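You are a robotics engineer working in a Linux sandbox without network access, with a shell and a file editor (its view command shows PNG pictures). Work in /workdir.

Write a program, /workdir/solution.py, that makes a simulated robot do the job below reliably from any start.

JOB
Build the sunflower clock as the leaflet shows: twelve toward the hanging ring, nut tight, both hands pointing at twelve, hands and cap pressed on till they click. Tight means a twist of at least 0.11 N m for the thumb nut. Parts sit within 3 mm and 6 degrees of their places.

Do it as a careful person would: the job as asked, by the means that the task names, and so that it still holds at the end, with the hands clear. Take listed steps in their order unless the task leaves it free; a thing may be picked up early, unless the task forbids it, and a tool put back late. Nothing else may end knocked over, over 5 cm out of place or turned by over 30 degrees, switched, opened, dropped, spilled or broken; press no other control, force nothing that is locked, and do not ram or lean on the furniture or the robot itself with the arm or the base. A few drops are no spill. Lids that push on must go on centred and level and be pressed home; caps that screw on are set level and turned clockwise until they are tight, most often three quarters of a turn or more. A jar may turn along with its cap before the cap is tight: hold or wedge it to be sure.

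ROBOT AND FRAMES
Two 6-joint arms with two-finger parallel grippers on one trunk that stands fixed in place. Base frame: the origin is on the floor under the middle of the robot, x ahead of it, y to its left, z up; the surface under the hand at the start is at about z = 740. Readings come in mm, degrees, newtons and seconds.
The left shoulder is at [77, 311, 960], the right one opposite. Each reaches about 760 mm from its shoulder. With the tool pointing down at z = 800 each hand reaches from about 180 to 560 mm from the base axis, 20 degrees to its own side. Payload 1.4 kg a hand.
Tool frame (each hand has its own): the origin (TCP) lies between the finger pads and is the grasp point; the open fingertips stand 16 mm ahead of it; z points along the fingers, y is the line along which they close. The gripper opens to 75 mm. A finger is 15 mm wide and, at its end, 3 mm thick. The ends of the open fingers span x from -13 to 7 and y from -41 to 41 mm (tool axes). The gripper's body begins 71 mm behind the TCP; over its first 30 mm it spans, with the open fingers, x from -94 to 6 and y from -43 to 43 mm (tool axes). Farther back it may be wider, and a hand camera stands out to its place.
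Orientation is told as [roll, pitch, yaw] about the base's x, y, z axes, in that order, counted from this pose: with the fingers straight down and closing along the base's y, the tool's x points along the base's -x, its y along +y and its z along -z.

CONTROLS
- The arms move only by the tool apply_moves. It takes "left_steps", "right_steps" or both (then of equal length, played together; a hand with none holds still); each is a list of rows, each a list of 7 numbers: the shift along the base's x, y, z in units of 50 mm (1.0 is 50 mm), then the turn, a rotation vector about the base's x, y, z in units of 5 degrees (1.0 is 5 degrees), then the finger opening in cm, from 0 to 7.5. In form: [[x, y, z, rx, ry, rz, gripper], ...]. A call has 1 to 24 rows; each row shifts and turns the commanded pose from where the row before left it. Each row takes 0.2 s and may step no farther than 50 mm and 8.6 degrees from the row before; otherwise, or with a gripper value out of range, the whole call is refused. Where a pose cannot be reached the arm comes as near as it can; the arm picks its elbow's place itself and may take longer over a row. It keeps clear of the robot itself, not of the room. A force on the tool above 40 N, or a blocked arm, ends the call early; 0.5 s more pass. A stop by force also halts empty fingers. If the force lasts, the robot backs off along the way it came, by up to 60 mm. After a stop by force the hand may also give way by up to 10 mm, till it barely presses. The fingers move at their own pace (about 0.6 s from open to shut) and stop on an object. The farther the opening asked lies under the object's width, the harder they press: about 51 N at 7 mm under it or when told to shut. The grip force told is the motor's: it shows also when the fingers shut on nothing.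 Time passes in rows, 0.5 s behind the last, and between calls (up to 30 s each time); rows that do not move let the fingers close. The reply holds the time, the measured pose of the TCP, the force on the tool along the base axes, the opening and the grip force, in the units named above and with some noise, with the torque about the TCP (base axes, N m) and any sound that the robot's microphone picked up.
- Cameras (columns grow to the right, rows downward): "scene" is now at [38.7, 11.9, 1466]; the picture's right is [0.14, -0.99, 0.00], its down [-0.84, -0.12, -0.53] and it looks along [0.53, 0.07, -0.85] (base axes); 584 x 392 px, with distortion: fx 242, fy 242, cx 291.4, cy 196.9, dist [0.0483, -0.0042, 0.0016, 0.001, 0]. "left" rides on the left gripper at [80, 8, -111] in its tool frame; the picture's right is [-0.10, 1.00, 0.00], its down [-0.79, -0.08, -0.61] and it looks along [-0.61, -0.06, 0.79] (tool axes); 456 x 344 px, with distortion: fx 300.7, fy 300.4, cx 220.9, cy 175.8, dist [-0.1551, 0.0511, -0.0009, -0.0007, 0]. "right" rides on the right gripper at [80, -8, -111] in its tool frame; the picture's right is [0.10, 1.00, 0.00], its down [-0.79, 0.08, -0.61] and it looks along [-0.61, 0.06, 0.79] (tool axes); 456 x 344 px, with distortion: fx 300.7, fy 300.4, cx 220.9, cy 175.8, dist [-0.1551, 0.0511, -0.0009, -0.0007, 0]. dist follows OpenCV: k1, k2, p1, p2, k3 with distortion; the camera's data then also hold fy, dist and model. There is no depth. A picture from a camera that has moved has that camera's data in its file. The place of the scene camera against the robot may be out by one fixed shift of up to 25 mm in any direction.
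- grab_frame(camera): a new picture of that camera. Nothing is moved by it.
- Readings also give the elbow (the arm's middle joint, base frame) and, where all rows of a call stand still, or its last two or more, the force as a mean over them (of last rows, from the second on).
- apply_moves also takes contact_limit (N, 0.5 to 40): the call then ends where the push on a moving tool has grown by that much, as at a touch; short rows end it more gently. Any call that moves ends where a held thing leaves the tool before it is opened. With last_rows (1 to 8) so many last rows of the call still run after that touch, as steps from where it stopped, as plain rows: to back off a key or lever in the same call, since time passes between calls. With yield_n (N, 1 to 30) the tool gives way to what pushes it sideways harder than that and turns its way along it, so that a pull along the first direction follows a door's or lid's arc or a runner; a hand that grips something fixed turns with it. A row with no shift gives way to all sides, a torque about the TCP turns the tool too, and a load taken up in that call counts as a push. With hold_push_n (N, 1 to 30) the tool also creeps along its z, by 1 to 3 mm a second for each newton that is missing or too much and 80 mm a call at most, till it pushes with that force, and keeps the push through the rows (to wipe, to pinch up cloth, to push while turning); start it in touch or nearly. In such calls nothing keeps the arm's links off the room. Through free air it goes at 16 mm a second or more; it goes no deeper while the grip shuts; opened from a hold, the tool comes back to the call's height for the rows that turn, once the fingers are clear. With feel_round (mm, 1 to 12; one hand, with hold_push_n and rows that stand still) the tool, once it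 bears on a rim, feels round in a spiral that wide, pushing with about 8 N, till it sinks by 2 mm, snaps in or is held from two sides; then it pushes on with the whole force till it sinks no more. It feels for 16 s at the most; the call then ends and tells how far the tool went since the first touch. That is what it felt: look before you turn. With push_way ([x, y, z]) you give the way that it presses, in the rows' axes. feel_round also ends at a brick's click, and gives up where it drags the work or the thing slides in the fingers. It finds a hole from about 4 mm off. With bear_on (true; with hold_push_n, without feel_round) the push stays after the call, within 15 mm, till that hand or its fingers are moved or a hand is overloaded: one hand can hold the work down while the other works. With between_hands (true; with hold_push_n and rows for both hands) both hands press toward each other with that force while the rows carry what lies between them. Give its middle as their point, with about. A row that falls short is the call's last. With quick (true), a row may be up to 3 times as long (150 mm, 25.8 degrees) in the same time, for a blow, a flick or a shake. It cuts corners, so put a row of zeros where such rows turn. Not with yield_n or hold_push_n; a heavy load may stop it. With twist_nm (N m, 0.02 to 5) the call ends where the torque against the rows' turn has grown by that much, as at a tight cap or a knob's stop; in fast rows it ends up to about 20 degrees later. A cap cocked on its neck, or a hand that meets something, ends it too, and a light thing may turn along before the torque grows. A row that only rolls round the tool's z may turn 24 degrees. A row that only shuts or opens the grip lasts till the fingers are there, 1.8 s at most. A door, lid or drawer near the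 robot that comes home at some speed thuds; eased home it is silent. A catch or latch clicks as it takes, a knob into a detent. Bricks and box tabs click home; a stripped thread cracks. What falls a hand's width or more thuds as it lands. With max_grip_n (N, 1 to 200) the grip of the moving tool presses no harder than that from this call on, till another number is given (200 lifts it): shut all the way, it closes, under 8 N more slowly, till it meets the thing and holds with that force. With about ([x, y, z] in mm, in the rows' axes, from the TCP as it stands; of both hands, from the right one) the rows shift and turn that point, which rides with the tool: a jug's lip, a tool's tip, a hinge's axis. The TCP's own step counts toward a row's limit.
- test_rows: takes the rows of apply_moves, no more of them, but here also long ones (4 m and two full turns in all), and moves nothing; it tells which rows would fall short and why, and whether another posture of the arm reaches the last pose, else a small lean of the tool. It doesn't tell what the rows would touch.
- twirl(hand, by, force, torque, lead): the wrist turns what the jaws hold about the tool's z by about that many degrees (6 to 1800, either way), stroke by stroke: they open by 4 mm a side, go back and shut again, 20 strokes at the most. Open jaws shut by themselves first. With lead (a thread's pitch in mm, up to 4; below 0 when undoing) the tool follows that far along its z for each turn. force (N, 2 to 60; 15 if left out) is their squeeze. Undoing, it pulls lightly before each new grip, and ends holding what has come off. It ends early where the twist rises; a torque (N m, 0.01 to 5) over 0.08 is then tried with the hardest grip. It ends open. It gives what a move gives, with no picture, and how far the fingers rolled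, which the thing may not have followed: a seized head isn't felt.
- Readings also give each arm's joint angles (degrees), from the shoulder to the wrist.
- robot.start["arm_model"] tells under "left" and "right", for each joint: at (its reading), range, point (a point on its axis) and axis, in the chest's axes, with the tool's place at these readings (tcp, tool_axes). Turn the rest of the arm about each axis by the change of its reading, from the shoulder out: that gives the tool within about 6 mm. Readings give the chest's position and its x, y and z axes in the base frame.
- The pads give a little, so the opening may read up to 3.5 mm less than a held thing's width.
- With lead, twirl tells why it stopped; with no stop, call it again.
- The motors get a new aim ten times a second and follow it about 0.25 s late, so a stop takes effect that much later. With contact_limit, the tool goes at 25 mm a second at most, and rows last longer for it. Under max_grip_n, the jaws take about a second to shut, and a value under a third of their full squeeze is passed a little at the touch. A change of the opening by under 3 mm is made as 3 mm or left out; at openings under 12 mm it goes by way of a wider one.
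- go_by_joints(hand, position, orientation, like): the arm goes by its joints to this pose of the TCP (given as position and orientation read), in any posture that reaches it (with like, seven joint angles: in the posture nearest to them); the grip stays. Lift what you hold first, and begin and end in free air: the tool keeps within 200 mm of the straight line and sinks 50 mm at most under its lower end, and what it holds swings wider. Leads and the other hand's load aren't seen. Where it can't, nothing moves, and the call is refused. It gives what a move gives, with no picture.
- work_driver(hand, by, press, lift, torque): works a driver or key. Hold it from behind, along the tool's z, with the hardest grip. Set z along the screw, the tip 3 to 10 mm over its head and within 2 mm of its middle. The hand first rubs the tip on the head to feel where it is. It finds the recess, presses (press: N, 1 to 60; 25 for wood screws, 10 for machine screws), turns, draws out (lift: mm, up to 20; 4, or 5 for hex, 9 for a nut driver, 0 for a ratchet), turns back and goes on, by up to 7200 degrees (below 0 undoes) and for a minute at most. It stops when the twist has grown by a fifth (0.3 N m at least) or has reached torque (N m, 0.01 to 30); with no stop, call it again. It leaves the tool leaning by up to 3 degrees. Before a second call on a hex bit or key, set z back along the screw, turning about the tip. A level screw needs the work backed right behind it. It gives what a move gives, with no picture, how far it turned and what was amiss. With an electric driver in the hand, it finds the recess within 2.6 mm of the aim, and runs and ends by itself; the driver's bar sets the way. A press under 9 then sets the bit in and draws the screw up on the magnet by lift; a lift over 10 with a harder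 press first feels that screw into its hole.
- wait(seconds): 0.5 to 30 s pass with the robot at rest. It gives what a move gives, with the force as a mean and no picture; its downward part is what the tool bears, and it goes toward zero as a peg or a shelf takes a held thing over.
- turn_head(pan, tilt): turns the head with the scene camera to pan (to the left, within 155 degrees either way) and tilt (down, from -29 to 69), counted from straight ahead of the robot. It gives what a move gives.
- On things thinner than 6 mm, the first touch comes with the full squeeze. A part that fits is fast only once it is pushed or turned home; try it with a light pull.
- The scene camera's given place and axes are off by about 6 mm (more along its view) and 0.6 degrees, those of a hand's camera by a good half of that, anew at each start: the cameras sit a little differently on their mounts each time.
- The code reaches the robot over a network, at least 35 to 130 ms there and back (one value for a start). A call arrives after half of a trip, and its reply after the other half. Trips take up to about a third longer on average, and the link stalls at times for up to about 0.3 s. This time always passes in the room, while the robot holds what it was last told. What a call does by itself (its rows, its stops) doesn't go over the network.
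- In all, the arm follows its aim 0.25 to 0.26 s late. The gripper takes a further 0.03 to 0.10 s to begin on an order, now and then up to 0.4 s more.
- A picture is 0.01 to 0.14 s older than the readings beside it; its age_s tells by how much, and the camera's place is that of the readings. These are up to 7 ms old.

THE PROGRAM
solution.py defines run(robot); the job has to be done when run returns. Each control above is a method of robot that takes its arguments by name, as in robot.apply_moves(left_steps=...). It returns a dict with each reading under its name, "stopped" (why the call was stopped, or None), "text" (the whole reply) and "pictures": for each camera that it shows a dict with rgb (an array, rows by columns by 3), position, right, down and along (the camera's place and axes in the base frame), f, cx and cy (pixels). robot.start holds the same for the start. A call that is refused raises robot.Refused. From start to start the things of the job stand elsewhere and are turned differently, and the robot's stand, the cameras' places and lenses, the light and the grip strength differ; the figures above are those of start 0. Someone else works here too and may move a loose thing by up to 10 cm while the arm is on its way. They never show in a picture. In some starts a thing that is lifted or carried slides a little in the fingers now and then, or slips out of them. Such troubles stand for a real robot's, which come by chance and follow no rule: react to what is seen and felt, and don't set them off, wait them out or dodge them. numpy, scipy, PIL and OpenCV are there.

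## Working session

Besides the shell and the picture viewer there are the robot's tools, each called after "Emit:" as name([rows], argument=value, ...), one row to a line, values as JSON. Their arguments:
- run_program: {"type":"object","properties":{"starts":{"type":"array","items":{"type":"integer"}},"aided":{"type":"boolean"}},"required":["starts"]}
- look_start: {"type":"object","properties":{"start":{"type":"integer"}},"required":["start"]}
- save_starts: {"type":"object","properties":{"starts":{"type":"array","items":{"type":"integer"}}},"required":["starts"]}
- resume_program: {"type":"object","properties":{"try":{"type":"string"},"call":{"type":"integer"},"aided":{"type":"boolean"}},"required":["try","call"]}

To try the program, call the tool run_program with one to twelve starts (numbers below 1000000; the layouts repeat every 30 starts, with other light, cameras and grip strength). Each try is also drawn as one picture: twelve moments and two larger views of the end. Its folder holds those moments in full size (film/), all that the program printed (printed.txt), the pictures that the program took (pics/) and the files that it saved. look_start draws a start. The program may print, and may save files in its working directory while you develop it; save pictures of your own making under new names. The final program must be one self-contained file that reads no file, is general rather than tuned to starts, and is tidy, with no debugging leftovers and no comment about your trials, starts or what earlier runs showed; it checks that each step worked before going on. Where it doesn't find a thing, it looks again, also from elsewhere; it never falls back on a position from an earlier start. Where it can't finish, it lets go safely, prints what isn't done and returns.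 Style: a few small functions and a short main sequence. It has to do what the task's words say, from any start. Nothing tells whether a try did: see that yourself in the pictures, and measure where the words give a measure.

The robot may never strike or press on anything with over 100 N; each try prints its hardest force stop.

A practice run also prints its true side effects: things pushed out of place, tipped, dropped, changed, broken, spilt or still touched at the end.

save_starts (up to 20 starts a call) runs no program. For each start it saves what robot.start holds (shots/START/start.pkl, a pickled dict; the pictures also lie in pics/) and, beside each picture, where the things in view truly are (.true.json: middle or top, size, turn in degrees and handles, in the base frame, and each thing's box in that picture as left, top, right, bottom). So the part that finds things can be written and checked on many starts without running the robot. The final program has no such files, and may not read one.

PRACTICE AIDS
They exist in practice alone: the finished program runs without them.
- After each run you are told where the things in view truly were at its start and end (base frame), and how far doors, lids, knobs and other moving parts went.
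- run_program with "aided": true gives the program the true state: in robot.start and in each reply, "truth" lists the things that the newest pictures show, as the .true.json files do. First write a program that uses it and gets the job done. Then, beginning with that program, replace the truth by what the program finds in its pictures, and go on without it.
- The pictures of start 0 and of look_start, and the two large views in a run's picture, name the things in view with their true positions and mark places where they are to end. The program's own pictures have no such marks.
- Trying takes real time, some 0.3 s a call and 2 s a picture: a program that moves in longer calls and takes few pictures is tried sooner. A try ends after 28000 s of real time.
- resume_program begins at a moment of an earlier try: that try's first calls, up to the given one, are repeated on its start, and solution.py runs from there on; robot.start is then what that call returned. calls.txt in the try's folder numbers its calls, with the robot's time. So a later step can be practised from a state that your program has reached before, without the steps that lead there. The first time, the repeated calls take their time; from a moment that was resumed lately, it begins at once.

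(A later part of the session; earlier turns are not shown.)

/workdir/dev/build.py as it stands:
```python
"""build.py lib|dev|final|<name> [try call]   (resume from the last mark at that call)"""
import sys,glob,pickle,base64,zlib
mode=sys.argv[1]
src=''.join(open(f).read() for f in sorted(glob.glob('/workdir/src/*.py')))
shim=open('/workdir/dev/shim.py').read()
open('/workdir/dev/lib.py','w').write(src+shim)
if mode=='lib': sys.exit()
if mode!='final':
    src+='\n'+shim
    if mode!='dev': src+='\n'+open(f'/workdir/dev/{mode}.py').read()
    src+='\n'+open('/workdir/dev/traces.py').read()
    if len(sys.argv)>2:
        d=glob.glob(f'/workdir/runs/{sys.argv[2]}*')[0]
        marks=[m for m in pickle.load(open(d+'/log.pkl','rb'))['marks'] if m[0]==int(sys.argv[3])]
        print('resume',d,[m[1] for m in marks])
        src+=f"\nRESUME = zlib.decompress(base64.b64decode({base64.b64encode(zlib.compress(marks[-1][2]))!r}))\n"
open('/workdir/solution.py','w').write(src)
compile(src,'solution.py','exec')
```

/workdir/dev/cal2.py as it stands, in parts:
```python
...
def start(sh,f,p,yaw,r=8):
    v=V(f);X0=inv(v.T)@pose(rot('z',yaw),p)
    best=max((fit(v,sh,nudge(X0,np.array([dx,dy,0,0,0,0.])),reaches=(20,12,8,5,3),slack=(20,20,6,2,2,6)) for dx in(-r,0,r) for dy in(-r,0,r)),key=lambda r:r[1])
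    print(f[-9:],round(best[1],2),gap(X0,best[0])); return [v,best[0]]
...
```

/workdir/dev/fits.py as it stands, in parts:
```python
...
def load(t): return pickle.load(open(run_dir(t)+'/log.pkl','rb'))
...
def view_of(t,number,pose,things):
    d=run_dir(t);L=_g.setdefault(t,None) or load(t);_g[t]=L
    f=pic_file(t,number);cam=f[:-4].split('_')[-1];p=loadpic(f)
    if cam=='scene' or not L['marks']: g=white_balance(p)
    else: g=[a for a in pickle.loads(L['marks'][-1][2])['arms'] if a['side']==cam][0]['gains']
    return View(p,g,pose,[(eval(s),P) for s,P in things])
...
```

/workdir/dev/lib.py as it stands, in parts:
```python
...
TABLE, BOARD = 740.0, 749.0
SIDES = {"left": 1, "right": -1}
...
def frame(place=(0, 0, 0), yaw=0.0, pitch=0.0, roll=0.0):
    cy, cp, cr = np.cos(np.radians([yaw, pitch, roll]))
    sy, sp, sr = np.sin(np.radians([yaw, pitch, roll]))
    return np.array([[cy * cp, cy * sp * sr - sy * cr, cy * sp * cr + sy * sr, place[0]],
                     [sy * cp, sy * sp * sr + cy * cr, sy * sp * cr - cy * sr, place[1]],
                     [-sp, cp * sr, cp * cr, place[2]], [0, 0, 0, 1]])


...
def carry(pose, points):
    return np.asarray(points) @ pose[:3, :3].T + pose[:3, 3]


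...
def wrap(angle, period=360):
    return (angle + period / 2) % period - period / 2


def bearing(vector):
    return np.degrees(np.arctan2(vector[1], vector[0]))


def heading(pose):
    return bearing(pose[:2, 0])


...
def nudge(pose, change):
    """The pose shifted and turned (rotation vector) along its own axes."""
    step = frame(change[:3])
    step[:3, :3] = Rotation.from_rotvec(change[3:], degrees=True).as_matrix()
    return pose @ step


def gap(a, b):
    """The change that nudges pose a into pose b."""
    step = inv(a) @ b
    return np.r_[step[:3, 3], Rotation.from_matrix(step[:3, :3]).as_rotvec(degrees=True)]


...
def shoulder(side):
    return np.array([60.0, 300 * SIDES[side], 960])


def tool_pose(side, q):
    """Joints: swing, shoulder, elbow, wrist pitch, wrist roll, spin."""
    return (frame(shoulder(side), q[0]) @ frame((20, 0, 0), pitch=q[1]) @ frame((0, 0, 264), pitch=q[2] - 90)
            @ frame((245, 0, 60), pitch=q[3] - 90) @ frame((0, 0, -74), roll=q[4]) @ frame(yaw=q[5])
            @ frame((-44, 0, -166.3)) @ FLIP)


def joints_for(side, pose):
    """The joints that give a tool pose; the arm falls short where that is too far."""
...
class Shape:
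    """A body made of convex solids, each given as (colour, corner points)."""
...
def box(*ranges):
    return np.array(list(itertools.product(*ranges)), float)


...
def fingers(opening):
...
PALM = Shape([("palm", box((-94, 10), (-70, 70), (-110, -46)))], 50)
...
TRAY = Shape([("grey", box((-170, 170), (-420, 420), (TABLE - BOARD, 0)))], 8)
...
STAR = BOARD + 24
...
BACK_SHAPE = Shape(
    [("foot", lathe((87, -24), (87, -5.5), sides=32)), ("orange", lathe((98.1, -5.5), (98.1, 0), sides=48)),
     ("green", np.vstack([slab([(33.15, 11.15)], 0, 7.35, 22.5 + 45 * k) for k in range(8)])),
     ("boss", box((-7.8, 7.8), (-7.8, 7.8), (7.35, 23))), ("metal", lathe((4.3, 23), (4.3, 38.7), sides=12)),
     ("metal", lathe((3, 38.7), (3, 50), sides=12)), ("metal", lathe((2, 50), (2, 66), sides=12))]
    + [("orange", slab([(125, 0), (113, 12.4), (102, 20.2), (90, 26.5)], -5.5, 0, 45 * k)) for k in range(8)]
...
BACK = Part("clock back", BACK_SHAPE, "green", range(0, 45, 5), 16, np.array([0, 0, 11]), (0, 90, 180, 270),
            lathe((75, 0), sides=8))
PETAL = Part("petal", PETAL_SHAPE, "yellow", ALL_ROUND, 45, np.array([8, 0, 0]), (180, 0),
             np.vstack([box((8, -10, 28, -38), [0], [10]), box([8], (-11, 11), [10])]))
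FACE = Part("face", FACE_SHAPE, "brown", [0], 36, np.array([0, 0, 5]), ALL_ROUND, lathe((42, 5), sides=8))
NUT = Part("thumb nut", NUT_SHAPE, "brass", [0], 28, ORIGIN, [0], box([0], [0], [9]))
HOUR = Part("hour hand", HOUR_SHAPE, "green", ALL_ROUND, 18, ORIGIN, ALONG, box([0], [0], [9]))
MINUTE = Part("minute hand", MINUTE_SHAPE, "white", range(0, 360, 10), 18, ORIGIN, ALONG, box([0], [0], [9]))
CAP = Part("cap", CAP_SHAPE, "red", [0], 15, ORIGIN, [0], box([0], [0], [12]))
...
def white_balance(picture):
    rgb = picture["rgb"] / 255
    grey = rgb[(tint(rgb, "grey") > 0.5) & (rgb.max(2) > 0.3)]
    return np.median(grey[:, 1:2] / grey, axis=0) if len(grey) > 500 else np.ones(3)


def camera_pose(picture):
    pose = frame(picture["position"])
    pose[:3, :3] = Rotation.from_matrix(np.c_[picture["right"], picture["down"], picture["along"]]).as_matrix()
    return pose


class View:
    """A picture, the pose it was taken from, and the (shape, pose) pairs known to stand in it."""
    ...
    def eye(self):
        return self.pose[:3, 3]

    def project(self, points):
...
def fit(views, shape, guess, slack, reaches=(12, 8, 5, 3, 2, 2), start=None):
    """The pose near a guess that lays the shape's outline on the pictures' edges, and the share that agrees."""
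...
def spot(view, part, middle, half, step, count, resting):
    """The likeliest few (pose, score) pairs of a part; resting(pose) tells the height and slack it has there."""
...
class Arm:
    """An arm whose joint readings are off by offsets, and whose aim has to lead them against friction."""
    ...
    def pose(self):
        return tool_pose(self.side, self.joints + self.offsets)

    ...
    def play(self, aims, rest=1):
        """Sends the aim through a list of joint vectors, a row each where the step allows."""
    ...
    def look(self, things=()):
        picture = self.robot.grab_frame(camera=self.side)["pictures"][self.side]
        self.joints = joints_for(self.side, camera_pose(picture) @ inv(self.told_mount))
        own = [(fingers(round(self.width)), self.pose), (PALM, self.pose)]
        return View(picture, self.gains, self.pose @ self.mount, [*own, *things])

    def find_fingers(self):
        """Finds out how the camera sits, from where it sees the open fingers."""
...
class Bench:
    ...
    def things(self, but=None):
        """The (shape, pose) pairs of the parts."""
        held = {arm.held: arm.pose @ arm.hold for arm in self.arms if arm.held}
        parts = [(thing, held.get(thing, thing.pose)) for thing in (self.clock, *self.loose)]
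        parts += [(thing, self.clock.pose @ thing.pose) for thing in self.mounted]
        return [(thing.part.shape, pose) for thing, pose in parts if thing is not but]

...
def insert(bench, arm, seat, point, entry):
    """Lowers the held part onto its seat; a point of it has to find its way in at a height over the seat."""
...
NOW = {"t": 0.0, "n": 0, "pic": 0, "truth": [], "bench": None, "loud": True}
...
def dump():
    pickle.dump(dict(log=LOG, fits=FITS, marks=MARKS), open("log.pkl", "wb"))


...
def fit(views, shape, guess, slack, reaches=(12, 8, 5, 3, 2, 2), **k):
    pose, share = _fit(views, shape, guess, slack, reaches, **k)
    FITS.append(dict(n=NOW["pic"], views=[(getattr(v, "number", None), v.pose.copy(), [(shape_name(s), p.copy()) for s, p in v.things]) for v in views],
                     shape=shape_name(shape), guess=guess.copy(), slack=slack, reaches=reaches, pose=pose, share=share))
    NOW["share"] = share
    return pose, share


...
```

View /tmp/a.png

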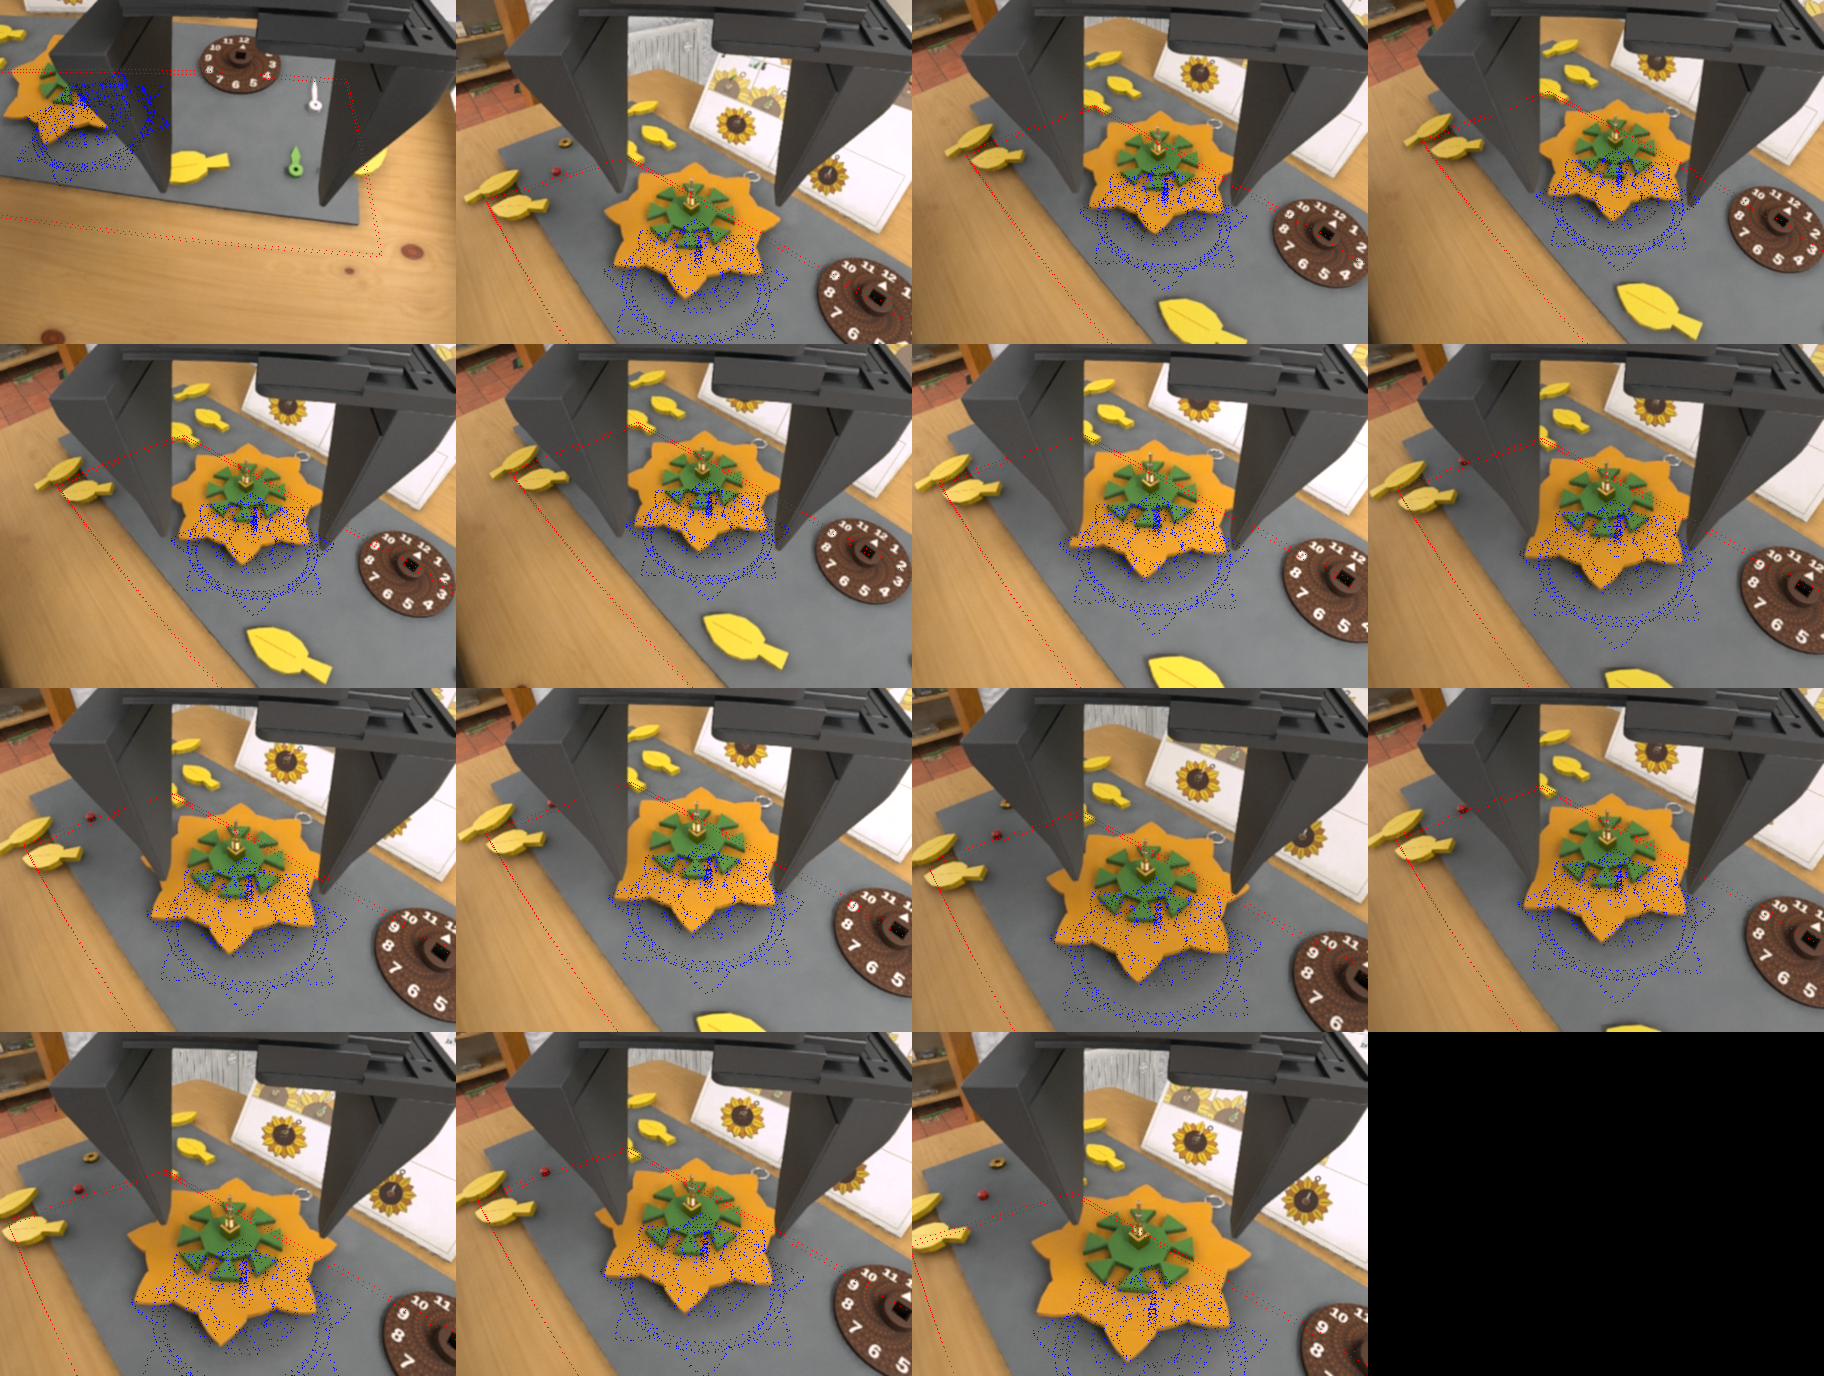

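```bash
cd /workdir; cat > /tmp/x.py <<'E'
import sys;sys.path.insert(0,'/workdir/dev')
from fits import *
clock=frame((534,107,773));seen=set();out=[]
L=load('011');log={l[0]:l for l in L['log']}
f=L['fits'][0];v=view_of('011',*f['views'][0]);print(f['shape'],f['share'],gap(f['guess'],f['pose']))
for f in L['fits'][1:]:
    if f['n'] in seen: continue
    seen.add(f['n']);v=view_of('011',*f['views'][0]);T=v.things[0][1]
    P,sc=spot(v,BACK,clock[:3,3],(200,200),2,1,lambda _:(STAR,(40,40,40,8,8,10)))[0]
    P=P@frame(yaw=45*round(wrap(-heading(P))/45))
    for _ in range(2): P,sh=fit([v],BACK_SHAPE,P,(40,40,40,8,8,10))
    Tt=clock@inv(P)@T;q=joints_for('right',T);qt=joints_for('right',Tt);r=log[f['n']-1][3]
    print('read',q,'true-read',qt-q,'cart',Tt[:3,3]-T[:3,3],T[:3,:3]@gap(T,Tt)[3:],round(sh,2),np.array(r['right_joint angles'])[[1,3,4]]-q[1:4],r['right_elbow'])
    out.append((q,qt,T,Tt,r))
pickle.dump(out,open('/tmp/o.pkl','wb'))
E
python /tmp/x.py
```

```text
fingers(75) 0.9215686274509803 [-3.1 -4.5 -0.1  0.  -0.1 -0. ]
read [41.  29.3 60.6 64.5 -0.7 -0.2] true-read [ -4.2   9.1 -11.7  13.7   3.3   5.8] cart [  6.2 -30.7 -19.9] [-6.   9.2  2.4] 0.92 [ 0.3 -0.4  0.2] [173.1, -201.0, 1190.0]
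read [41.3 29.6 60.  74.8  0.1 -0.1] true-read [ -4.4   9.  -11.4  13.2   2.4   6.2] cart [  7.3 -31.5 -12.9] [-5.8  9.1  2.1] 0.91 [ 0.2 -0.4  0.1] [174.0, -199.9, 1189.0]
read [40.9 29.6 60.2 77.3  0.2 -0. ] true-read [ -3.9   8.8 -11.   12.4   2.1   6. ] cart [  6.5 -27.3 -11.3] [-5.3  8.7  2.3] 0.91 [ 0.2 -0.3  0.1] [174.0, -201.0, 1189.0]
read [41.3 29.8 59.7 77.6  0.1 -0.1] true-read [ -4.4   8.8 -11.   12.4   1.9   6.2] cart [  9.2 -30.8 -11.2] [-5.5  8.5  2. ] 0.91 [ 0.2 -0.3  0.1] [174.1, -199.9, 1189.0]
read [40.9 29.7 61.7 77.6  0.2 -0. ] true-read [ -4.    8.4 -10.3  11.8   1.6   6. ] cart [  8.1 -28.7 -10.2] [-5.4  8.2  2.2] 0.9 [ 0.3 -0.3  0.2] [175.1, -200.0, 1189.0]
read [40.6 36.7 60.3 67.6 -0.7  0.3] true-read [ -3.7   9.5 -13.2  14.4   2.6   5.8] cart [  4.  -29.5 -13. ] [-5.5  9.3  2.4] 0.92 [ 0.2 -0.4  0.2] [194.9, -183.9, 1170.9]
read [40.9 41.2 51.5 72.1 -0.1  0. ] true-read [ -4.   11.5 -17.4  16.8   2.3   5.9] cart [  6.2 -33.6 -13. ] [-5.8  9.1  2.2] 0.93 [ 0.3 -0.5  0.2] [206.9, -172.1, 1158.1]
read [41.  44.5 45.6 72.8 -0.1 -0. ] true-read [ -3.9  13.6 -21.9  18.9   2.2   5.8] cart [  5.7 -34.  -15.3] [-5.9  8.8  2.3] 0.93 [ 0.3 -0.5  0.3] [214.9, -164.9, 1146.9]
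read [41.1 41.5 52.  71.2  0.1 -0.1] true-read [ -4.   11.6 -17.1  16.8   2.5   5.9] cart [  5.4 -33.6 -14.8] [-5.9  9.5  2.3] 0.92 [ 0.3 -0.6  0.3] [207.0, -171.0, 1157.0]
read [40.6 47.2 41.3 71.1  0.3  0.2] true-read [ -3.5  11.5 -17.6  16.7   2.3   5.6] cart [  3.5 -33.  -19.3] [-6.   8.6  2.5] 0.94 [ 0.5 -0.9  0.4] [223.2, -159.9, 1137.9]
read [41.2 44.2 46.5 73.8 -0.2 -0.2] true-read [ -4.   12.7 -19.6  17.6   2.5   5.9] cart [  5.5 -33.4 -16.1] [-5.6  9.1  2.3] 0.93 [ 0.4 -0.7  0.3] [214.1, -165.1, 1147.8]
read [40.7 48.7 38.5 69.6  0.1  0.1] true-read [ -3.5  10.3 -14.8  15.4   2.3   5.6] cart [  1.8 -35.2 -24.1] [-6.4  8.7  2.6] 0.94 [ 0.6 -0.8  0.5] [227.0, -156.9, 1132.2]
read [41.1 45.9 42.6 72.8 -0.2 -0.2] true-read [ -3.9  12.3 -18.9  17.    2.5   5.8] cart [  5.6 -33.9 -18.6] [-5.7  8.7  2.4] 0.93 [ 0.4 -0.9  0.4] [218.9, -160.9, 1142.0]
read [40.6 50.6 34.8 67.2  0.1  0.1] true-read [ -3.4   9.6 -11.2  14.6   2.3   5.6] cart [ -3.9 -40.3 -38.3] [-8.  10.1  2.6] 0.94 [ 0.7 -1.1  0.6] [231.0, -152.9, 1125.0]
```

```bash
cd /workdir; cat > dev/truecam.py <<'E'
"""true camera pose from the truth's boxes"""
import sys;sys.path.insert(0,'/workdir/dev')
from util import *
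from lib import *
from scipy.optimize import least_squares
PARTS={'wooden petal':PETAL,'seed face':FACE,'thumb nut':NUT,'end cap':CAP,'hour hand':HOUR,'minute hand':MINUTE,'clock back':BACK}
def corners(t):
    return carry(frame(t['centre'],t['yaw']),box(*[(-s/2,s/2) for s in t['size']]))
def pose_of(t):
    p=PARTS[t['name']]
    if p is BACK: return frame((*t['centre'][:2],STAR),t['yaw']+90)@frame((-12,0,0))
    yaw=t['yaw']+(90 if p in(FACE,HOUR,MINUTE) else 0);h=p.shape.points[:,2].max()
    return frame(t['centre'],yaw)@frame(({HOUR.name:-15.5,MINUTE.name:-25.5}.get(p.name,0),0,-h/2))
def true_camera(pic,things,refine=True):
    C=camera_pose(pic);v=View(pic,white_balance(pic),C)
    T=[t for t in things if t['name'] in PARTS and 'box' in t and t.get('tilt',0)<2]
    def res(x):
        v.pose=nudge(C,x);o=[]
        for t in T:
            u=v.project(carry(pose_of(t),PARTS[t['name']].shape.points));b=np.array(t['box'],float)
            ok=(b>2)&(b<[453,341,453,341])
            o+=list((np.r_[u.min(0),u.max(0)]-b)*ok*(.3 if t['name']=='clock back' else 1))
        return np.r_[o,x/[30,30,30,8,8,8]]
    r=least_squares(res,np.zeros(6));r=least_squares(res,r.x,loss='soft_l1');v.pose=nudge(C,r.x)
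    return v,len(T),np.median(abs(r.fun[:-6])) if T else 0,T
def refine(v,T,tray=None,extra=()):
    solids=[(c,carry(pose_of(t),p)) for t in T for c,p in PARTS[t['name']].shape.solids]
    if tray is not None: solids+=[(c,carry(tray,p)) for c,p in TRAY.solids]
    O=frame(np.mean([p.mean(0) for c,p in solids],0));S=Shape([(c,carry(inv(O),p)) for c,p in solids],4);v.things=list(extra)
    P,sh=fit([v],S,O,(30,30,30,5,5,5),(12,8,5,3,2,2));v.pose=O@inv(P)@v.pose;return sh
if __name__=='__main__':
  out=[]
  for s in range(30):
    d=pickle.load(open(f'/workdir/shots/{s}/start.pkl','rb'))
    class R: start=d
    al=json.load(open(f'/workdir/shots/{s}/pics/000_scene.true.json'))['things'];tr=[t for t in al if 'board' in t['name']]
    tray=frame((*tr[0]['centre'][:2],BOARD),tr[0]['yaw']+90) if tr else None
    for side in SIDES:
        a=Arm(R,side);pic=d['pictures'][side];th=json.load(open(f'/workdir/shots/{s}/pics/000_{side}.true.json'))['things']
        v,n,m,T=true_camera(pic,th)
        if n<3: continue
        v0=View(pic,a.gains,a.pose@a.mount,[(PALM,a.pose)]);seen,sf=fit([v0],fingers(75),a.pose,(5,5,5,.3,.3,.3),(20,12,8,5,3,2,2));mount=inv(seen)@v0.pose
        Tt=v.pose@inv(mount);sh=refine(v,T,tray,[(fingers(75),Tt),(PALM,Tt)]);Tt=v.pose@inv(mount);P=a.pose
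        print(s,side[0],n,round(m,1),round(sh,2),'mount',gap(a.mount,mount)[:3],'at',P[:3,3].round(),'dp',Tt[:3,3]-P[:3,3],'dr',P[:3,:3]@gap(P,Tt)[3:],'dq',joints_for(side,Tt)-a.joints)
        out.append((s,side,P,Tt,sh))
  pickle.dump(out,open('/workdir/dev/starterr.pkl','wb'))
E
python dev/truecam.py
```

```text
0 l 8 0.4 0.8 mount [-2.2  0.6  8.3] at [ 260.  471. 1007.] dp [-1.8 -5.2 -0.2] dr [-1.   0.7 -2.4] dq [-0.7 -0.2  0.4  0.9 -0.4 -1.7]
0 r 8 0.4 0.81 mount [ 4.8 -2.  -1.5] at [ 299. -147.  974.] dp [  4.9 -21.5   0.3] dr [-2.4 10.5  1.5] dq [-4.6  8.7 -8.4 10.4  1.8  6.2]
1 l 8 0.4 0.88 mount [-1.1  1.6  1.7] at [261. 466. 999.] dp [ 1.7 -8.4 -3. ] dr [-2.6  1.   0.6] dq [-0.5  1.4 -0.6  1.5 -1.7  1.1]
1 r 4 0.8 0.91 mount [-2.3  2.5  0.6] at [ 266. -460. 1019.] dp [-3.3 -1.5 10. ] dr [ 0.9 -0.3  1.1] dq [-1.   0.1 -2.5  2.6  0.9  2.1]
2 l 6 0.3 0.93 mount [ 1.9 -1.4  5.1] at [271. 446. 972.] dp [ -3.3 -10.2   0.8] dr [-1.1  0.6  1.9] dq [-0.8 -0.6  0.6  1.1 -0.7  2.7]
2 r 8 0.3 0.9 mount [-1.6  0.7  3.1] at [ 282. -178. 1018.] dp [-0.1  4.2 -0.9] dr [ 1.7 -1.4  1.3] dq [ 0.4 -1.4  1.5 -2.1  0.9  0.9]
3 l 9 0.4 0.84 mount [-4.7  4.5  1. ] at [261. 465. 970.] dp [-0.3 -2.1 -3.1] dr [-0.4  1.2 -3.9] dq [-1.   0.4  0.5  0.2  0.4 -2.9]
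3 r 8 0.4 0.94 mount [-0.4 -0.   3. ] at [ 300. -144. 1024.] dp [-1.5  4.6 -2. ] dr [ 0.8 -1.3 -0.3] dq [ 0.8 -1.4  1.9 -2.1  0.1 -1. ]
4 l 8 0.5 0.94 mount [-3.2  3.  -1.8] at [262. 465. 971.] dp [ 1.8 -6.9 -2.1] dr [-3.5 -0.2 -1.1] dq [ 0.3  1.  -0.6  1.4 -3.  -1.4]
4 r 7 0.4 0.81 mount [-2.5  2.1 -0.6] at [ 312. -112.  974.] dp [-7.4  6.8  0.4] dr [ 1.3  0.3 -5.4] dq [ 0.5 -1.7  2.1 -1.1  1.2 -5.9]
5 l 9 0.5 0.77 mount [ 0.4  2.8 -4.5] at [255. 471. 970.] dp [-0.9 -5.5  8.9] dr [ 1.5  0.8 -0.3] dq [-1.8 -1.1 -0.7  1.6  1.7  1.5]
5 r 9 0.4 0.74 mount [ -0.8  -2.2 -10.3] at [ 307. -129. 1003.] dp [-11.1   6.9  -4.5] dr [-0.2 -3.9 -0.4] dq [ 3.1 -4.5  5.9 -4.6 -2.4 -3.5]
6 l 7 0.2 0.91 mount [-0.6  0.3  0.2] at [284. 426. 971.] dp [ 2.2  1.3 -0.7] dr [-0.5 -0.5 -4.6] dq [-0.2 -0.1  0.2 -0.4 -0.6 -4.4]
7 l 7 0.3 0.59 mount [-2.   2.  -3.9] at [263. 467. 969.] dp [-2.9  4.5  1.4] dr [ 0.5  0.6 -2.3] dq [ 0.3 -0.1 -0.1  0.3  0.8 -2.6]
7 r 7 0.5 0.71 mount [-5.7  1.2 -2.4] at [ 294. -156.  974.] dp [10.8 -6.8 10.6] dr [-1.1  6.8  0.3] dq [ -2.8   7.7 -10.2   9.3   1.8   3.2]
8 l 10 0.4 0.95 mount [-0.  -2.1 -1.1] at [257. 470. 973.] dp [ 0.6 -2.1  0.6] dr [-0.5  0.1  0.5] dq [-0.1  0.2 -0.3  0.5 -0.4  0.6]
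8 r 8 0.3 0.72 mount [ 4.7 -3.   1.5] at [ 309. -126.  973.] dp [-11.8   6.3  -5.8] dr [ 0.8 -2.3 -0.3] dq [ 2.2 -3.7  5.5 -4.2 -0.6 -2.5]
9 l 8 0.4 0.9 mount [ 3.1 -0.5 -7.2] at [ 261.  463. 1000.] dp [-1.   1.8  0.3] dr [ 0.9 -0.7  2.2] dq [ 0.5 -0.7  0.6 -0.9  0.3  1.7]
9 r 4 1.2 0.95 mount [-3.2 -3.1 -7.4] at [ 264. -459. 1012.] dp [-3.3 -8.8  3.9] dr [-3.  -1.9  1.9] dq [-0.7 -2.6  1.7 -2.3 -1.4  2.7]
10 l 7 0.4 0.84 mount [ 1.4 -3.1 -6.7] at [269. 449. 971.] dp [-1.1 -0.7  1. ] dr [0.9 1.3 2.6] dq [-0.5  0.6 -0.6  0.7  1.4  3.1]
10 r 6 0.3 0.65 mount [-0.4  2.8 -8.2] at [ 292. -162.  973.] dp [-9.9  1.8 -0.6] dr [-3.6 -0.5  0.7] dq [ 3.1 -0.5  0.7  1.1 -3.4 -2.4]
11 l 8 0.4 0.92 mount [-0.2  3.3 -7.8] at [278. 445. 995.] dp [-0.5  6.5 -0.2] dr [ 1.1 -1.6  0.1] dq [ 1.  -1.2  1.1 -1.8  0.2 -0.9]
11 r 3 0.5 0.93 mount [-2.4  1.8 -1.8] at [ 247. -480. 1010.] dp [-4.4 -5.3 13.6] dr [-1.3 -1.3  1.1] dq [-1.1 -1.4 -1.8  1.4 -0.2  2.2]
12 l 9 0.5 0.97 mount [-0.1  1.2 -0.9] at [262. 462. 972.] dp [0.1 0.5 0.6] dr [-0.1  0.7 -1.1] dq [-0.2  0.5 -0.6  0.7  0.3 -0.9]
12 r 8 0.4 0.88 mount [ 0.4 -1.8  4.5] at [ 315. -110.  974.] dp [-1.   1.5 -2.2] dr [-0.3 -1.1  0.8] dq [ 0.8 -0.7  1.3 -1.4 -0.9  0. ]
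13 l 8 0.4 0.9 mount [-2.   1.  -3.1] at [261. 465. 970.] dp [ 2.8 -3.1 -2.6] dr [-1.3  1.2 -3.2] dq [-1.   1.4 -0.7  1.  -0.4 -2.2]
13 r 3 1.6 0.97 mount [-1.3 -4.4  3.5] at [ 262. -461.  972.] dp [ -7.9 -10.4  15.1] dr [-2.2 -1.5 -3.8] dq [-2.5 -2.1 -1.4  1.  -1.  -1.3]
14 l 11 0.3 0.88 mount [-0.4  0.8 -7.2] at [ 237.  481. 1021.] dp [ 0.2 -1.4 -2.2] dr [-1.  -1.2  2.5] dq [ 1.  -0.2  0.5 -0.6 -1.6  1.5]
14 r 4 1.2 0.94 mount [-0.4  1.5 -0.8] at [ 281. -437. 1008.] dp [-11.2   7.2  14.7] dr [-0.9  2.3  0.4] dq [ 1.4 -1.1 -1.7  4.5 -1.8 -1. ]
15 l 10 0.8 0.96 mount [ 1.7  2.9 -0.3] at [271. 454. 999.] dp [ 1.7 -5.3  5.9] dr [ 0.1  3.1 -3.7] dq [-2.5  1.9 -2.8  3.6  1.7 -1.2]
15 r 8 0.4 0.71 mount [-2.3 -3.9 -2.9] at [ 292. -161.  973.] dp [-11.    4.8  -0.5] dr [-1.1 -0.8 -1.5] dq [ 2.3 -2.   2.2 -0.4 -1.3 -3.7]
16 l 8 0.4 0.94 mount [4.1 1.5 3.2] at [292. 412. 971.] dp [ 2.1 -3.8  1.2] dr [-2.1  0.2  2.8] dq [ 0.6  1.1 -1.5  1.3 -1.9  2.1]
16 r 5 0.2 0.91 mount [0.7 3.  3.9] at [ 327. -219.  973.] dp [-0.   2.2  0.9] dr [-1.8 -3.1  0.7] dq [ 1.8 -2.2  1.9 -2.2 -2.6 -1.1]
17 l 9 0.5 0.97 mount [2.9 1.1 2. ] at [265. 463. 970.] dp [ 0.4 -0.  -0.1] dr [-0.2 -0.1  0.7] dq [ 0.2  0.2 -0.2  0.  -0.3  0.5]
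17 r 6 0.2 0.76 mount [-1.4 -1.1 -7. ] at [ 303. -136.  974.] dp [-10.7   7.1  -1.1] dr [ 0.2 -1.9 -4.1] dq [ 2.  -3.2  3.8 -2.4 -0.9 -6.1]
18 l 9 0.6 0.91 mount [ 1.   1.  -2.7] at [260. 465. 971.] dp [ 1.1 -0.7  2.9] dr [-0.3  0.5 -1.9] dq [-0.5  0.4 -1.   1.2  0.  -1.4]
18 r 9 0.2 0.94 mount [ 3.4 -3.  -5.6] at [ 296. -147. 1010.] dp [-5.5 13.1  0.4] dr [ 1.7 -4.8 -1.3] dq [ 2.9 -4.3  4.3 -5.  -1.1 -4.2]
19 l 6 0.3 0.79 mount [ 1.8 -3.6  5.4] at [274. 446. 971.] dp [-5.6  2.8 -0.3] dr [ 1.6 -2.7 -0.4] dq [ 1.  -3.7  3.6 -3.1 -0.  -1.4]
19 r 7 0.3 0.76 mount [-2.7  2.6  0.5] at [ 295. -155.  973.] dp [-7.6  3.2 -2.5] dr [-2.4 -3.2  1.9] dq [ 3.4 -2.5  2.9 -2.  -3.7 -1.4]
20 l 8 0.4 0.96 mount [-0.6  0.9  3.3] at [ 258.  464. 1001.] dp [ 1.5 -7.7 -0.4] dr [-1.2  3.2 -2.2] dq [-2.1  2.1 -1.6  2.8  0.8 -0.1]
20 r 7 0.5 0.89 mount [4.1 2.1 4.8] at [ 300. -142.  995.] dp [ 3.  -7.9 -0.8] dr [-2.6  2.6 -1.9] dq [-1.2  2.8 -2.8  3.4 -1.  -0.8]
21 l 9 0.4 0.94 mount [-5.1 -2.9 -5.8] at [ 268.  454. 1013.] dp [ 1.2 -5.2 -1.4] dr [-2.2  0.3  1. ] dq [ 0.1  1.  -0.7  1.2 -1.7  0.8]
21 r 7 0.5 0.77 mount [ 2.3  1.2 -5.6] at [ 340. -201.  973.] dp [-4.9  6.1  1.3] dr [-0.2 -2.4  1.2] dq [ 1.8 -2.7  2.7 -2.3 -0.9 -0.6]
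22 l 8 0.4 0.9 mount [-1.4 -0.2  0.5] at [ 257.  472. 1022.] dp [-1.5  2.6  2.3] dr [ 1.  -1.5  2. ] dq [ 0.9 -1.3  0.6 -1.2 -0.1  1.1]
22 r 5 0.4 0.71 mount [ 1.8 -1.1 -0.3] at [ 299. -145.  973.] dp [-13.3   9.2  -0.4] dr [ 0.4 -1.7 -1.9] dq [ 2.7 -3.2  3.6 -2.  -0.6 -4.6]
23 l 10 0.4 0.89 mount [0.2 0.7 0.3] at [260. 465. 972.] dp [-2.7  5.9 -0.9] dr [ 1.3 -2.3 -1.5] dq [ 1.2 -2.4  2.4 -2.7 -0.2 -2.7]
23 r 8 0.2 0.79 mount [-1.1  0.5 -2.2] at [ 294. -156.  974.] dp [-4.1  2.5  0.3] dr [ 0.7  0.4 -3.5] dq [-0.1 -0.8  1.  -0.2  0.9 -3.3]
24 l 10 0.3 0.91 mount [0.3 3.4 0.1] at [ 269.  450. 1001.] dp [-1.4  0.6 -1.1] dr [ 0.4 -0.2 -0.7] dq [ 0.  -0.7  0.9 -0.7  0.2 -0.7]
24 r 7 0.4 0.71 mount [ 0.6 -2.  -5.3] at [ 310. -118.  974.] dp [-6.6  0.9 -2.6] dr [-3.3 -0.7  0.5] dq [ 2.3  0.   0.5  0.7 -3.1 -1.8]
25 l 8 0.4 0.95 mount [ 0.8 -1.1  2.8] at [ 272.  451. 1005.] dp [-3.5  6.5  2. ] dr [ 2.6 -3.1  1.4] dq [ 1.2 -3.4  2.8 -3.4  0.6  0.1]
25 r 6 0.5 0.93 mount [-1.9  6.4 -0.6] at [ 298. -146.  973.] dp [-2.9  1.1 -1.6] dr [1.2 0.8 0.4] dq [-0.3 -0.3  0.8 -0.4  1.5  0.7]
26 l 10 0.5 0.84 mount [ 0.1 -0.5  3.7] at [259. 466. 970.] dp [ 0.6 -4.9 -0.2] dr [-1.   1.7 -1.7] dq [-1.1  1.2 -0.9  1.7  0.1 -0.6]
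26 r 7 0.4 0.64 mount [-2.   1.5  2.7] at [ 314. -106.  974.] dp [-12.6   7.1  -2.3] dr [-1.2 -1.5  1.2] dq [ 3.1 -1.9  2.7 -1.4 -1.8 -1.9]
27 l 10 0.5 0.97 mount [ 3.1  0.9 -1.1] at [268. 451. 969.] dp [-1.3 -0.2 -1.2] dr [-1.4 -2.3 -1.1] dq [ 1.3 -1.5  1.5 -1.3 -2.4 -2.4]
27 r 7 0.3 0.95 mount [-4.  -1.3 -4.4] at [ 297. -149.  973.] dp [-1.   2.4 -1.5] dr [-0.5 -2.4 -0.3] dq [ 1.2 -1.7  1.9 -2.1 -1.6 -1.5]
28 l 9 0.6 0.88 mount [ 0.4 -0.9 -0.4] at [262. 468. 970.] dp [-1.6  8.1 -1.4] dr [ 1.9 -0.8  0.9] dq [ 1.  -0.8  1.1 -2.   1.1 -0.1]
28 r 4 0.8 0.96 mount [-1.  -0.4 -3.2] at [ 265. -458. 1000.] dp [-5.3 -2.8  4.3] dr [-1.4 -1.1  0.3] dq [-0.7 -2.2  1.2 -0.7 -0.6  1. ]
29 l 9 0.6 0.91 mount [ 2.3 -2.7 -1.1] at [265. 462. 993.] dp [ 0.7 -4.   1.5] dr [-0.1  2.5 -0.3] dq [-1.4  1.7 -1.7  2.3  1.2  1.2]
29 r 7 0.4 0.6 mount [-4.7 -0.5  0.7] at [ 293. -160.  975.] dp [-9.2  0.5 -2.9] dr [-3.3 -0.7 -1.4] dq [ 2.5 -0.9  1.6  0.3 -3.2 -3.9]
```

```bash
cd /workdir; cat > /tmp/x.py <<'E'
import sys;sys.path.insert(0,'/workdir/dev')
from util import *
from lib import *
O=pickle.load(open('dev/starterr.pkl','rb'))
for side in SIDES:
    X=[];Y=[]
    for s,sd,P,T,sh in O:
        if sd!=side or P[1,3]<-300: continue
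        R=frame(yaw=-bearing(P[:3,3]-shoulder(side)))[:3,:3]
        X.append(R@P[:3,:3]@gap(P,T)[3:]);Y.append(R@(T[:3,3]-P[:3,3]))
        print(s,side[0],X[-1],Y[-1],round(sh,2))
    X=np.c_[X,np.ones(len(X))];Y=np.array(Y);B=np.linalg.lstsq(X,Y,rcond=None)[0];print(B.T.round(2),(Y-X@B).std(0),X.std(0))
E
python /tmp/x.py
```

```text
0 l [-0.3  1.2 -2.4] [-4.8 -2.8 -0.2] 0.8
1 l [-1.4  2.4  0.6] [-4.  -7.6 -3. ] 0.88
2 l [-0.6  1.1  1.9] [-8.5 -6.5  0.8] 0.93
3 l [ 0.5  1.1 -3.9] [-1.6 -1.4 -3.1] 0.84
4 l [-2.9  2.  -1.1] [-3.  -6.4 -2.1] 0.94
5 l [ 1.7 -0.4 -0.3] [-4.3 -3.6  8.9] 0.77
6 l [-0.7 -0.2 -4.6] [ 2.5  0.  -0.7] 0.91
7 l [ 0.8  0.1 -2.3] [0.6 5.3 1.4] 0.59
8 l [-0.3  0.4  0.5] [-0.9 -1.9  0.6] 0.95
9 l [ 0.2 -1.1  2.2] [0.3 2.  0.3] 0.9
10 l [1.5 0.5 2.6] [-1.3  0.1  1. ] 0.84
11 l [ 0.1 -1.9  0.1] [ 3.1  5.7 -0.2] 0.92
12 l [ 0.3  0.6 -1.1] [0.4 0.3 0.6] 0.97
13 l [-0.3  1.7 -3.2] [ 0.2 -4.2 -2.6] 0.9
14 l [-1.6 -0.1  2.5] [-0.8 -1.1 -2.2] 0.88
15 l [ 1.9  2.5 -3.7] [-1.7 -5.3  5.9] 0.96
16 l [-1.8  1.1  2.8] [ 0.2 -4.3  1.2] 0.94
17 l [-0.2  0.1  0.7] [ 0.3 -0.3 -0.1] 0.97
18 l [ 0.1  0.5 -1.9] [ 0.4 -1.2  2.9] 0.91
19 l [-0.2 -3.1 -0.4] [-3.   5.5 -0.3] 0.79
20 l [ 1.1  3.2 -2.2] [-3.7 -6.9 -0.4] 0.96
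21 l [-1.6  1.6  1. ] [-2.1 -4.9 -1.4] 0.94
22 l [-0.3 -1.8  2. ] [0.6 3.  2.3] 0.9
23 l [-0.4 -2.6 -1.5] [ 1.7  6.2 -0.9] 0.89
24 l [ 0.2 -0.4 -0.7] [-0.8  1.4 -1.1] 0.91
25 l [ 0.3 -4.1  1.4] [0.9 7.3 2. ] 0.95
26 l [ 0.3  2.  -1.7] [-2.7 -4.1 -0.2] 0.84
27 l [-2.5 -1.1 -1.1] [-1.2  0.6 -1.2] 0.97
28 l [ 0.9 -1.9  0.9] [ 3.9  7.3 -1.4] 0.88
29 l [ 1.4  2.1 -0.3] [-1.9 -3.6  1.5] 0.91
[[ 0.1 -0.8 -0.2 -1. ]
 [ 0.6 -2.3 -0.2 -0.3]
 [ 1.2 -0.1  0.2  0.5]] [2.1 1.7 2. ] [1.2 1.7 2.  0. ]
0 r [ 3.6 10.1  1.5] [ -7.5 -20.8   0.3] 0.81
2 r [ 0.8 -2.   1.3] [ 1.9  3.8 -0.9] 0.9
3 r [-0.  -1.6 -0.3] [ 1.2  4.7 -2. ] 0.94
4 r [ 1.2 -0.5 -5.4] [-1.9  9.9  0.4] 0.81
5 r [-2.4 -3.1 -0.4] [-5.2 12.  -4.5] 0.74
7 r [2.6 6.4 0.3] [  5.6 -11.5  10.6] 0.71
8 r [-0.6 -2.3 -0.3] [-6.1 11.9 -5.8] 0.72
10 r [-3.3  1.4  0.7] [-7.6  6.6 -0.6] 0.65
12 r [-0.9 -0.8  0.8] [ 0.1  1.8 -2.2] 0.88
15 r [-1.3 -0.1 -1.5] [-7.   9.8 -0.5] 0.71
16 r [-2.6 -2.4  0.7] [0.6 2.1 0.9] 0.91
17 r [-0.9 -1.7 -4.1] [-4.9 11.8 -1.1] 0.76
18 r [-1.2 -4.9 -1.3] [ 2.5 14.   0.4] 0.94
19 r [-3.7 -1.4  1.9] [-4.8  6.8 -2.5] 0.76
20 r [-0.7  3.6 -1.9] [-1.8 -8.2 -0.8] 0.89
21 r [-1.  -2.3  1.2] [-2.6  7.4  1.3] 0.77
22 r [-0.6 -1.6 -1.9] [-6.1 14.9 -0.4] 0.71
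23 r [ 0.8 -0.  -3.5] [-2.2  4.3  0.3] 0.79
24 r [-3.1  1.4  0.5] [-4.8  4.7 -2.6] 0.71
25 r [1.5 0.  0.4] [-1.8  2.5 -1.6] 0.93
26 r [-1.8 -0.5  1.2] [-5.7 13.3 -2.3] 0.64
27 r [-1.7 -1.7 -0.3] [ 0.5  2.5 -1.5] 0.95
29 r [-3.2  1.1 -1.4] [-7.6  5.2 -2.9] 0.6
[[ 1.2 -0.6  0.4 -1.7]
 [-0.9 -1.9 -1.   3.2]
 [ 0.6  0.2 -0.  -0.3]] [3.1 3.7 2.5] [1.9 3.2 1.8 0. ]
```

```bash
cd /workdir; cat > /tmp/x.py <<'E'
import sys;sys.path.insert(0,'/workdir/dev')
from util import *
from lib import *
from scipy.optimize import least_squares
O=pickle.load(open('/tmp/o.pkl','rb'))
S=[o for o in pickle.load(open('dev/starterr.pkl','rb')) if o[0]==0 and o[1]=='right'][0]
D=[(joints_for('right',S[2]),S[3])]+[(o[0],o[3]) for o in O]
def res(x,D): return np.array([gap(tool_pose('right',q+x),T)*[1,1,1,3,3,3] for q,T in D])
for DD in (D[:8],D[1:8],D):
    r=least_squares(lambda x:res(x,DD).ravel(),np.zeros(6));print(r.x);print((res(r.x,D)/[1,1,1,3,3,3]))
E
python /tmp/x.py
```

```text
[-4.   8.  -9.7 11.8  2.1  5.9]
[[-3.7 -3.1  8.7  0.4  0.5  0.3]
 [ 1.   2.5 -1.1 -1.2  0.8  0.3]
 [ 0.5 -1.7 -0.6 -0.3  0.7  0.1]
 [-1.8  0.9  0.1 -0.1  0.1 -0.2]
 [-1.3 -3.3 -0.2  0.2  0.1  0.1]
 [-1.7 -1.5  0.3  0.5 -0.1 -0.2]
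 [-1.1  3.9 -3.5 -0.6  0.7 -0.2]
 [-2.4  0.3 -5.5 -0.2  0.8 -0. ]
 [-3.9  1.2 -5.9 -0.2  0.6 -0. ]
 [-1.6  1.  -4.  -0.5  1.2  0. ]
 [-4.9  4.6 -5.1 -0.3  0.5 -0.2]
 [-3.5  1.3 -3.9 -0.5  0.6 -0. ]
 [-2.7  5.  -3.3 -0.4  0.9 -0.2]
 [-4.7  2.  -4.2 -0.5  0.3 -0. ]
 [ 6.7  6.5  4.8 -0.6  2.9 -0.1]]
[ -4.    8.9 -11.5  13.1   2.3   5.9]
[[-2.4 -4.3 12.4  0.4  0.1  0.3]
 [ 1.9  2.2  0.1 -1.   0.5  0.3]
 [ 1.3 -2.   0.9 -0.1  0.4  0.1]
 [-1.1  0.6  1.7  0.1 -0.2 -0.2]
 [-0.7 -3.6  1.3  0.4 -0.2  0.1]
 [-0.9 -1.9  2.   0.7 -0.4 -0.2]
 [-0.3  3.7 -2.3 -0.4  0.4 -0.1]
 [-2.1 -0.1 -4.5 -0.1  0.4  0. ]
 [-3.9  0.9 -5.1 -0.   0.2  0. ]
 [-1.2  0.6 -3.  -0.3  0.8  0.1]
 [-5.2  4.3 -4.5 -0.1  0.2 -0.2]
 [-3.5  1.  -3.1 -0.3  0.3  0. ]
 [-3.2  4.6 -2.8 -0.2  0.5 -0.2]
 [-4.9  1.6 -3.5 -0.3 -0.   0. ]
 [ 5.9  6.1  5.3 -0.4  2.6 -0.1]]
[ -3.8   8.5 -10.9  12.6   2.2   5.8]
[[-3.4 -4.6 11.3  0.4  0.3  0.3]
 [ 1.7  0.9  0.2 -1.1  0.7  0.3]
 [ 1.  -3.3  0.8 -0.2  0.5  0.2]
 [-1.3 -0.6  1.6  0.  -0.  -0.2]
 [-0.9 -4.8  1.2  0.3 -0.1  0.1]
 [-1.2 -3.1  1.8  0.6 -0.3 -0.1]
 [-0.4  2.3 -2.2 -0.4  0.5 -0.1]
 [-2.1 -1.4 -4.4 -0.1  0.6  0.1]
 [-3.8 -0.5 -4.8 -0.1  0.4  0. ]
 [-1.3 -0.7 -2.8 -0.4  1.   0.1]
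 [-4.9  2.8 -4.2 -0.2  0.3 -0.1]
 [-3.4 -0.4 -2.8 -0.4  0.5  0. ]
 [-2.8  3.2 -2.4 -0.3  0.7 -0.1]
 [-4.7  0.2 -3.2 -0.4  0.2  0. ]
 [ 6.5  4.6  5.7 -0.5  2.8 -0.1]]
```

```bash
cd /workdir; cat > dev/e3.py <<'E'
def main(bench):
    arm = bench.arms[1]
    arm.find_fingers()
    q0 = np.array([44, 32, 72, 55, 0, -5.0])
    arm.play(np.linspace(arm.aim, q0, 14), rest=2)
    R = []
    for j, amp in ((0, .4), (3, .7), (4, .6), (5, .6), (1, .8), (2, .7)):
        for k in (1, 2, 3, 4, 3, 2, 1, 0, -1, -2, -1, 0, 1, 2):
            arm.play([q0 + k * amp * np.eye(6)[j]], rest=1)
            F = arm.force
            v = arm.look()
            R.append((j, NOW["pic"], arm.aim, arm.joints, F, arm.mount))
        q0 = arm.aim
    pickle.dump(R, open("r.pkl", "wb"))
E
python dev/build.py e3
```

```text
(no output)
```

Emit:
run_program(starts=[0], aided=true)

```text
start 0: the program ran to its end; ended at 91 s after 170 calls; force stops 0; side effects: none; picture: runs/012_start0/film.png
truly, at the start (base frame, mm): clock back middle [546.0, 107.0, 794.0], turned -90.0 degrees; wooden petal middle [350.0, 313.0, 751.0], turned 137.0 degrees; wooden petal middle [330.0, 401.0, 750.0], turned 1.0 degrees; wooden petal middle [565.0, 330.0, 754.0], turned 90.0 degrees; wooden petal middle [640.0, 330.0, 754.0], turned 90.0 degrees; wooden petal middle [447.0, -310.0, 754.0], turned -60.0 degrees; wooden petal middle [409.0, -93.0, 754.0], turned 107.0 degrees; wooden petal middle [561.0, 504.0, 754.0], turned -82.0 degrees; wooden petal middle [688.0, 460.0, 754.0], turned -3.0 degrees; seed face middle [608.0, -134.0, 758.0], turned -90.0 degrees; thumb nut middle [485.0, 437.0, 753.0], turned -90.0 degrees; hour hand middle [438.0, -228.0, 753.0], turned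 -90.0 degrees; minute hand middle [558.0, -254.0, 753.0], turned -90.0 degrees; end cap middle [434.0, 357.0, 755.0], turned 126.0 degrees; sunflower clock parts board middle [534.0, 107.0, 744.0], turned -90.0 degrees; sponge middle [485.0, -555.0, 896.0]
truly, at the end (base frame, mm): clock back middle [546.0, 107.0, 794.0], turned -90.0 degrees; wooden petal middle [350.0, 313.0, 751.0], turned 137.0 degrees; wooden petal middle [330.0, 401.0, 750.0], turned 1.0 degrees; wooden petal middle [565.0, 330.0, 754.0], turned 90.0 degrees; wooden petal middle [640.0, 330.0, 754.0], turned 90.0 degrees; wooden petal middle [447.0, -310.0, 754.0], turned -60.0 degrees; wooden petal middle [409.0, -93.0, 754.0], turned 107.0 degrees; wooden petal middle [561.0, 504.0, 754.0], turned -82.0 degrees; wooden petal middle [688.0, 460.0, 754.0], turned -3.0 degrees; seed face middle [608.0, -134.0, 758.0], turned -90.0 degrees; thumb nut middle [485.0, 437.0, 753.0], turned -90.0 degrees; hour hand middle [438.0, -228.0, 753.0], turned -90.0 degrees; minute hand middle [558.0, -254.0, 753.0], turned -90.0 degrees; end cap middle [434.0, 357.0, 755.0], turned 126.0 degrees; sunflower clock parts board middle [534.0, 107.0, 744.0], turned -90.0 degrees
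calls 170 sim 90.5 real 106 cpu 2
```

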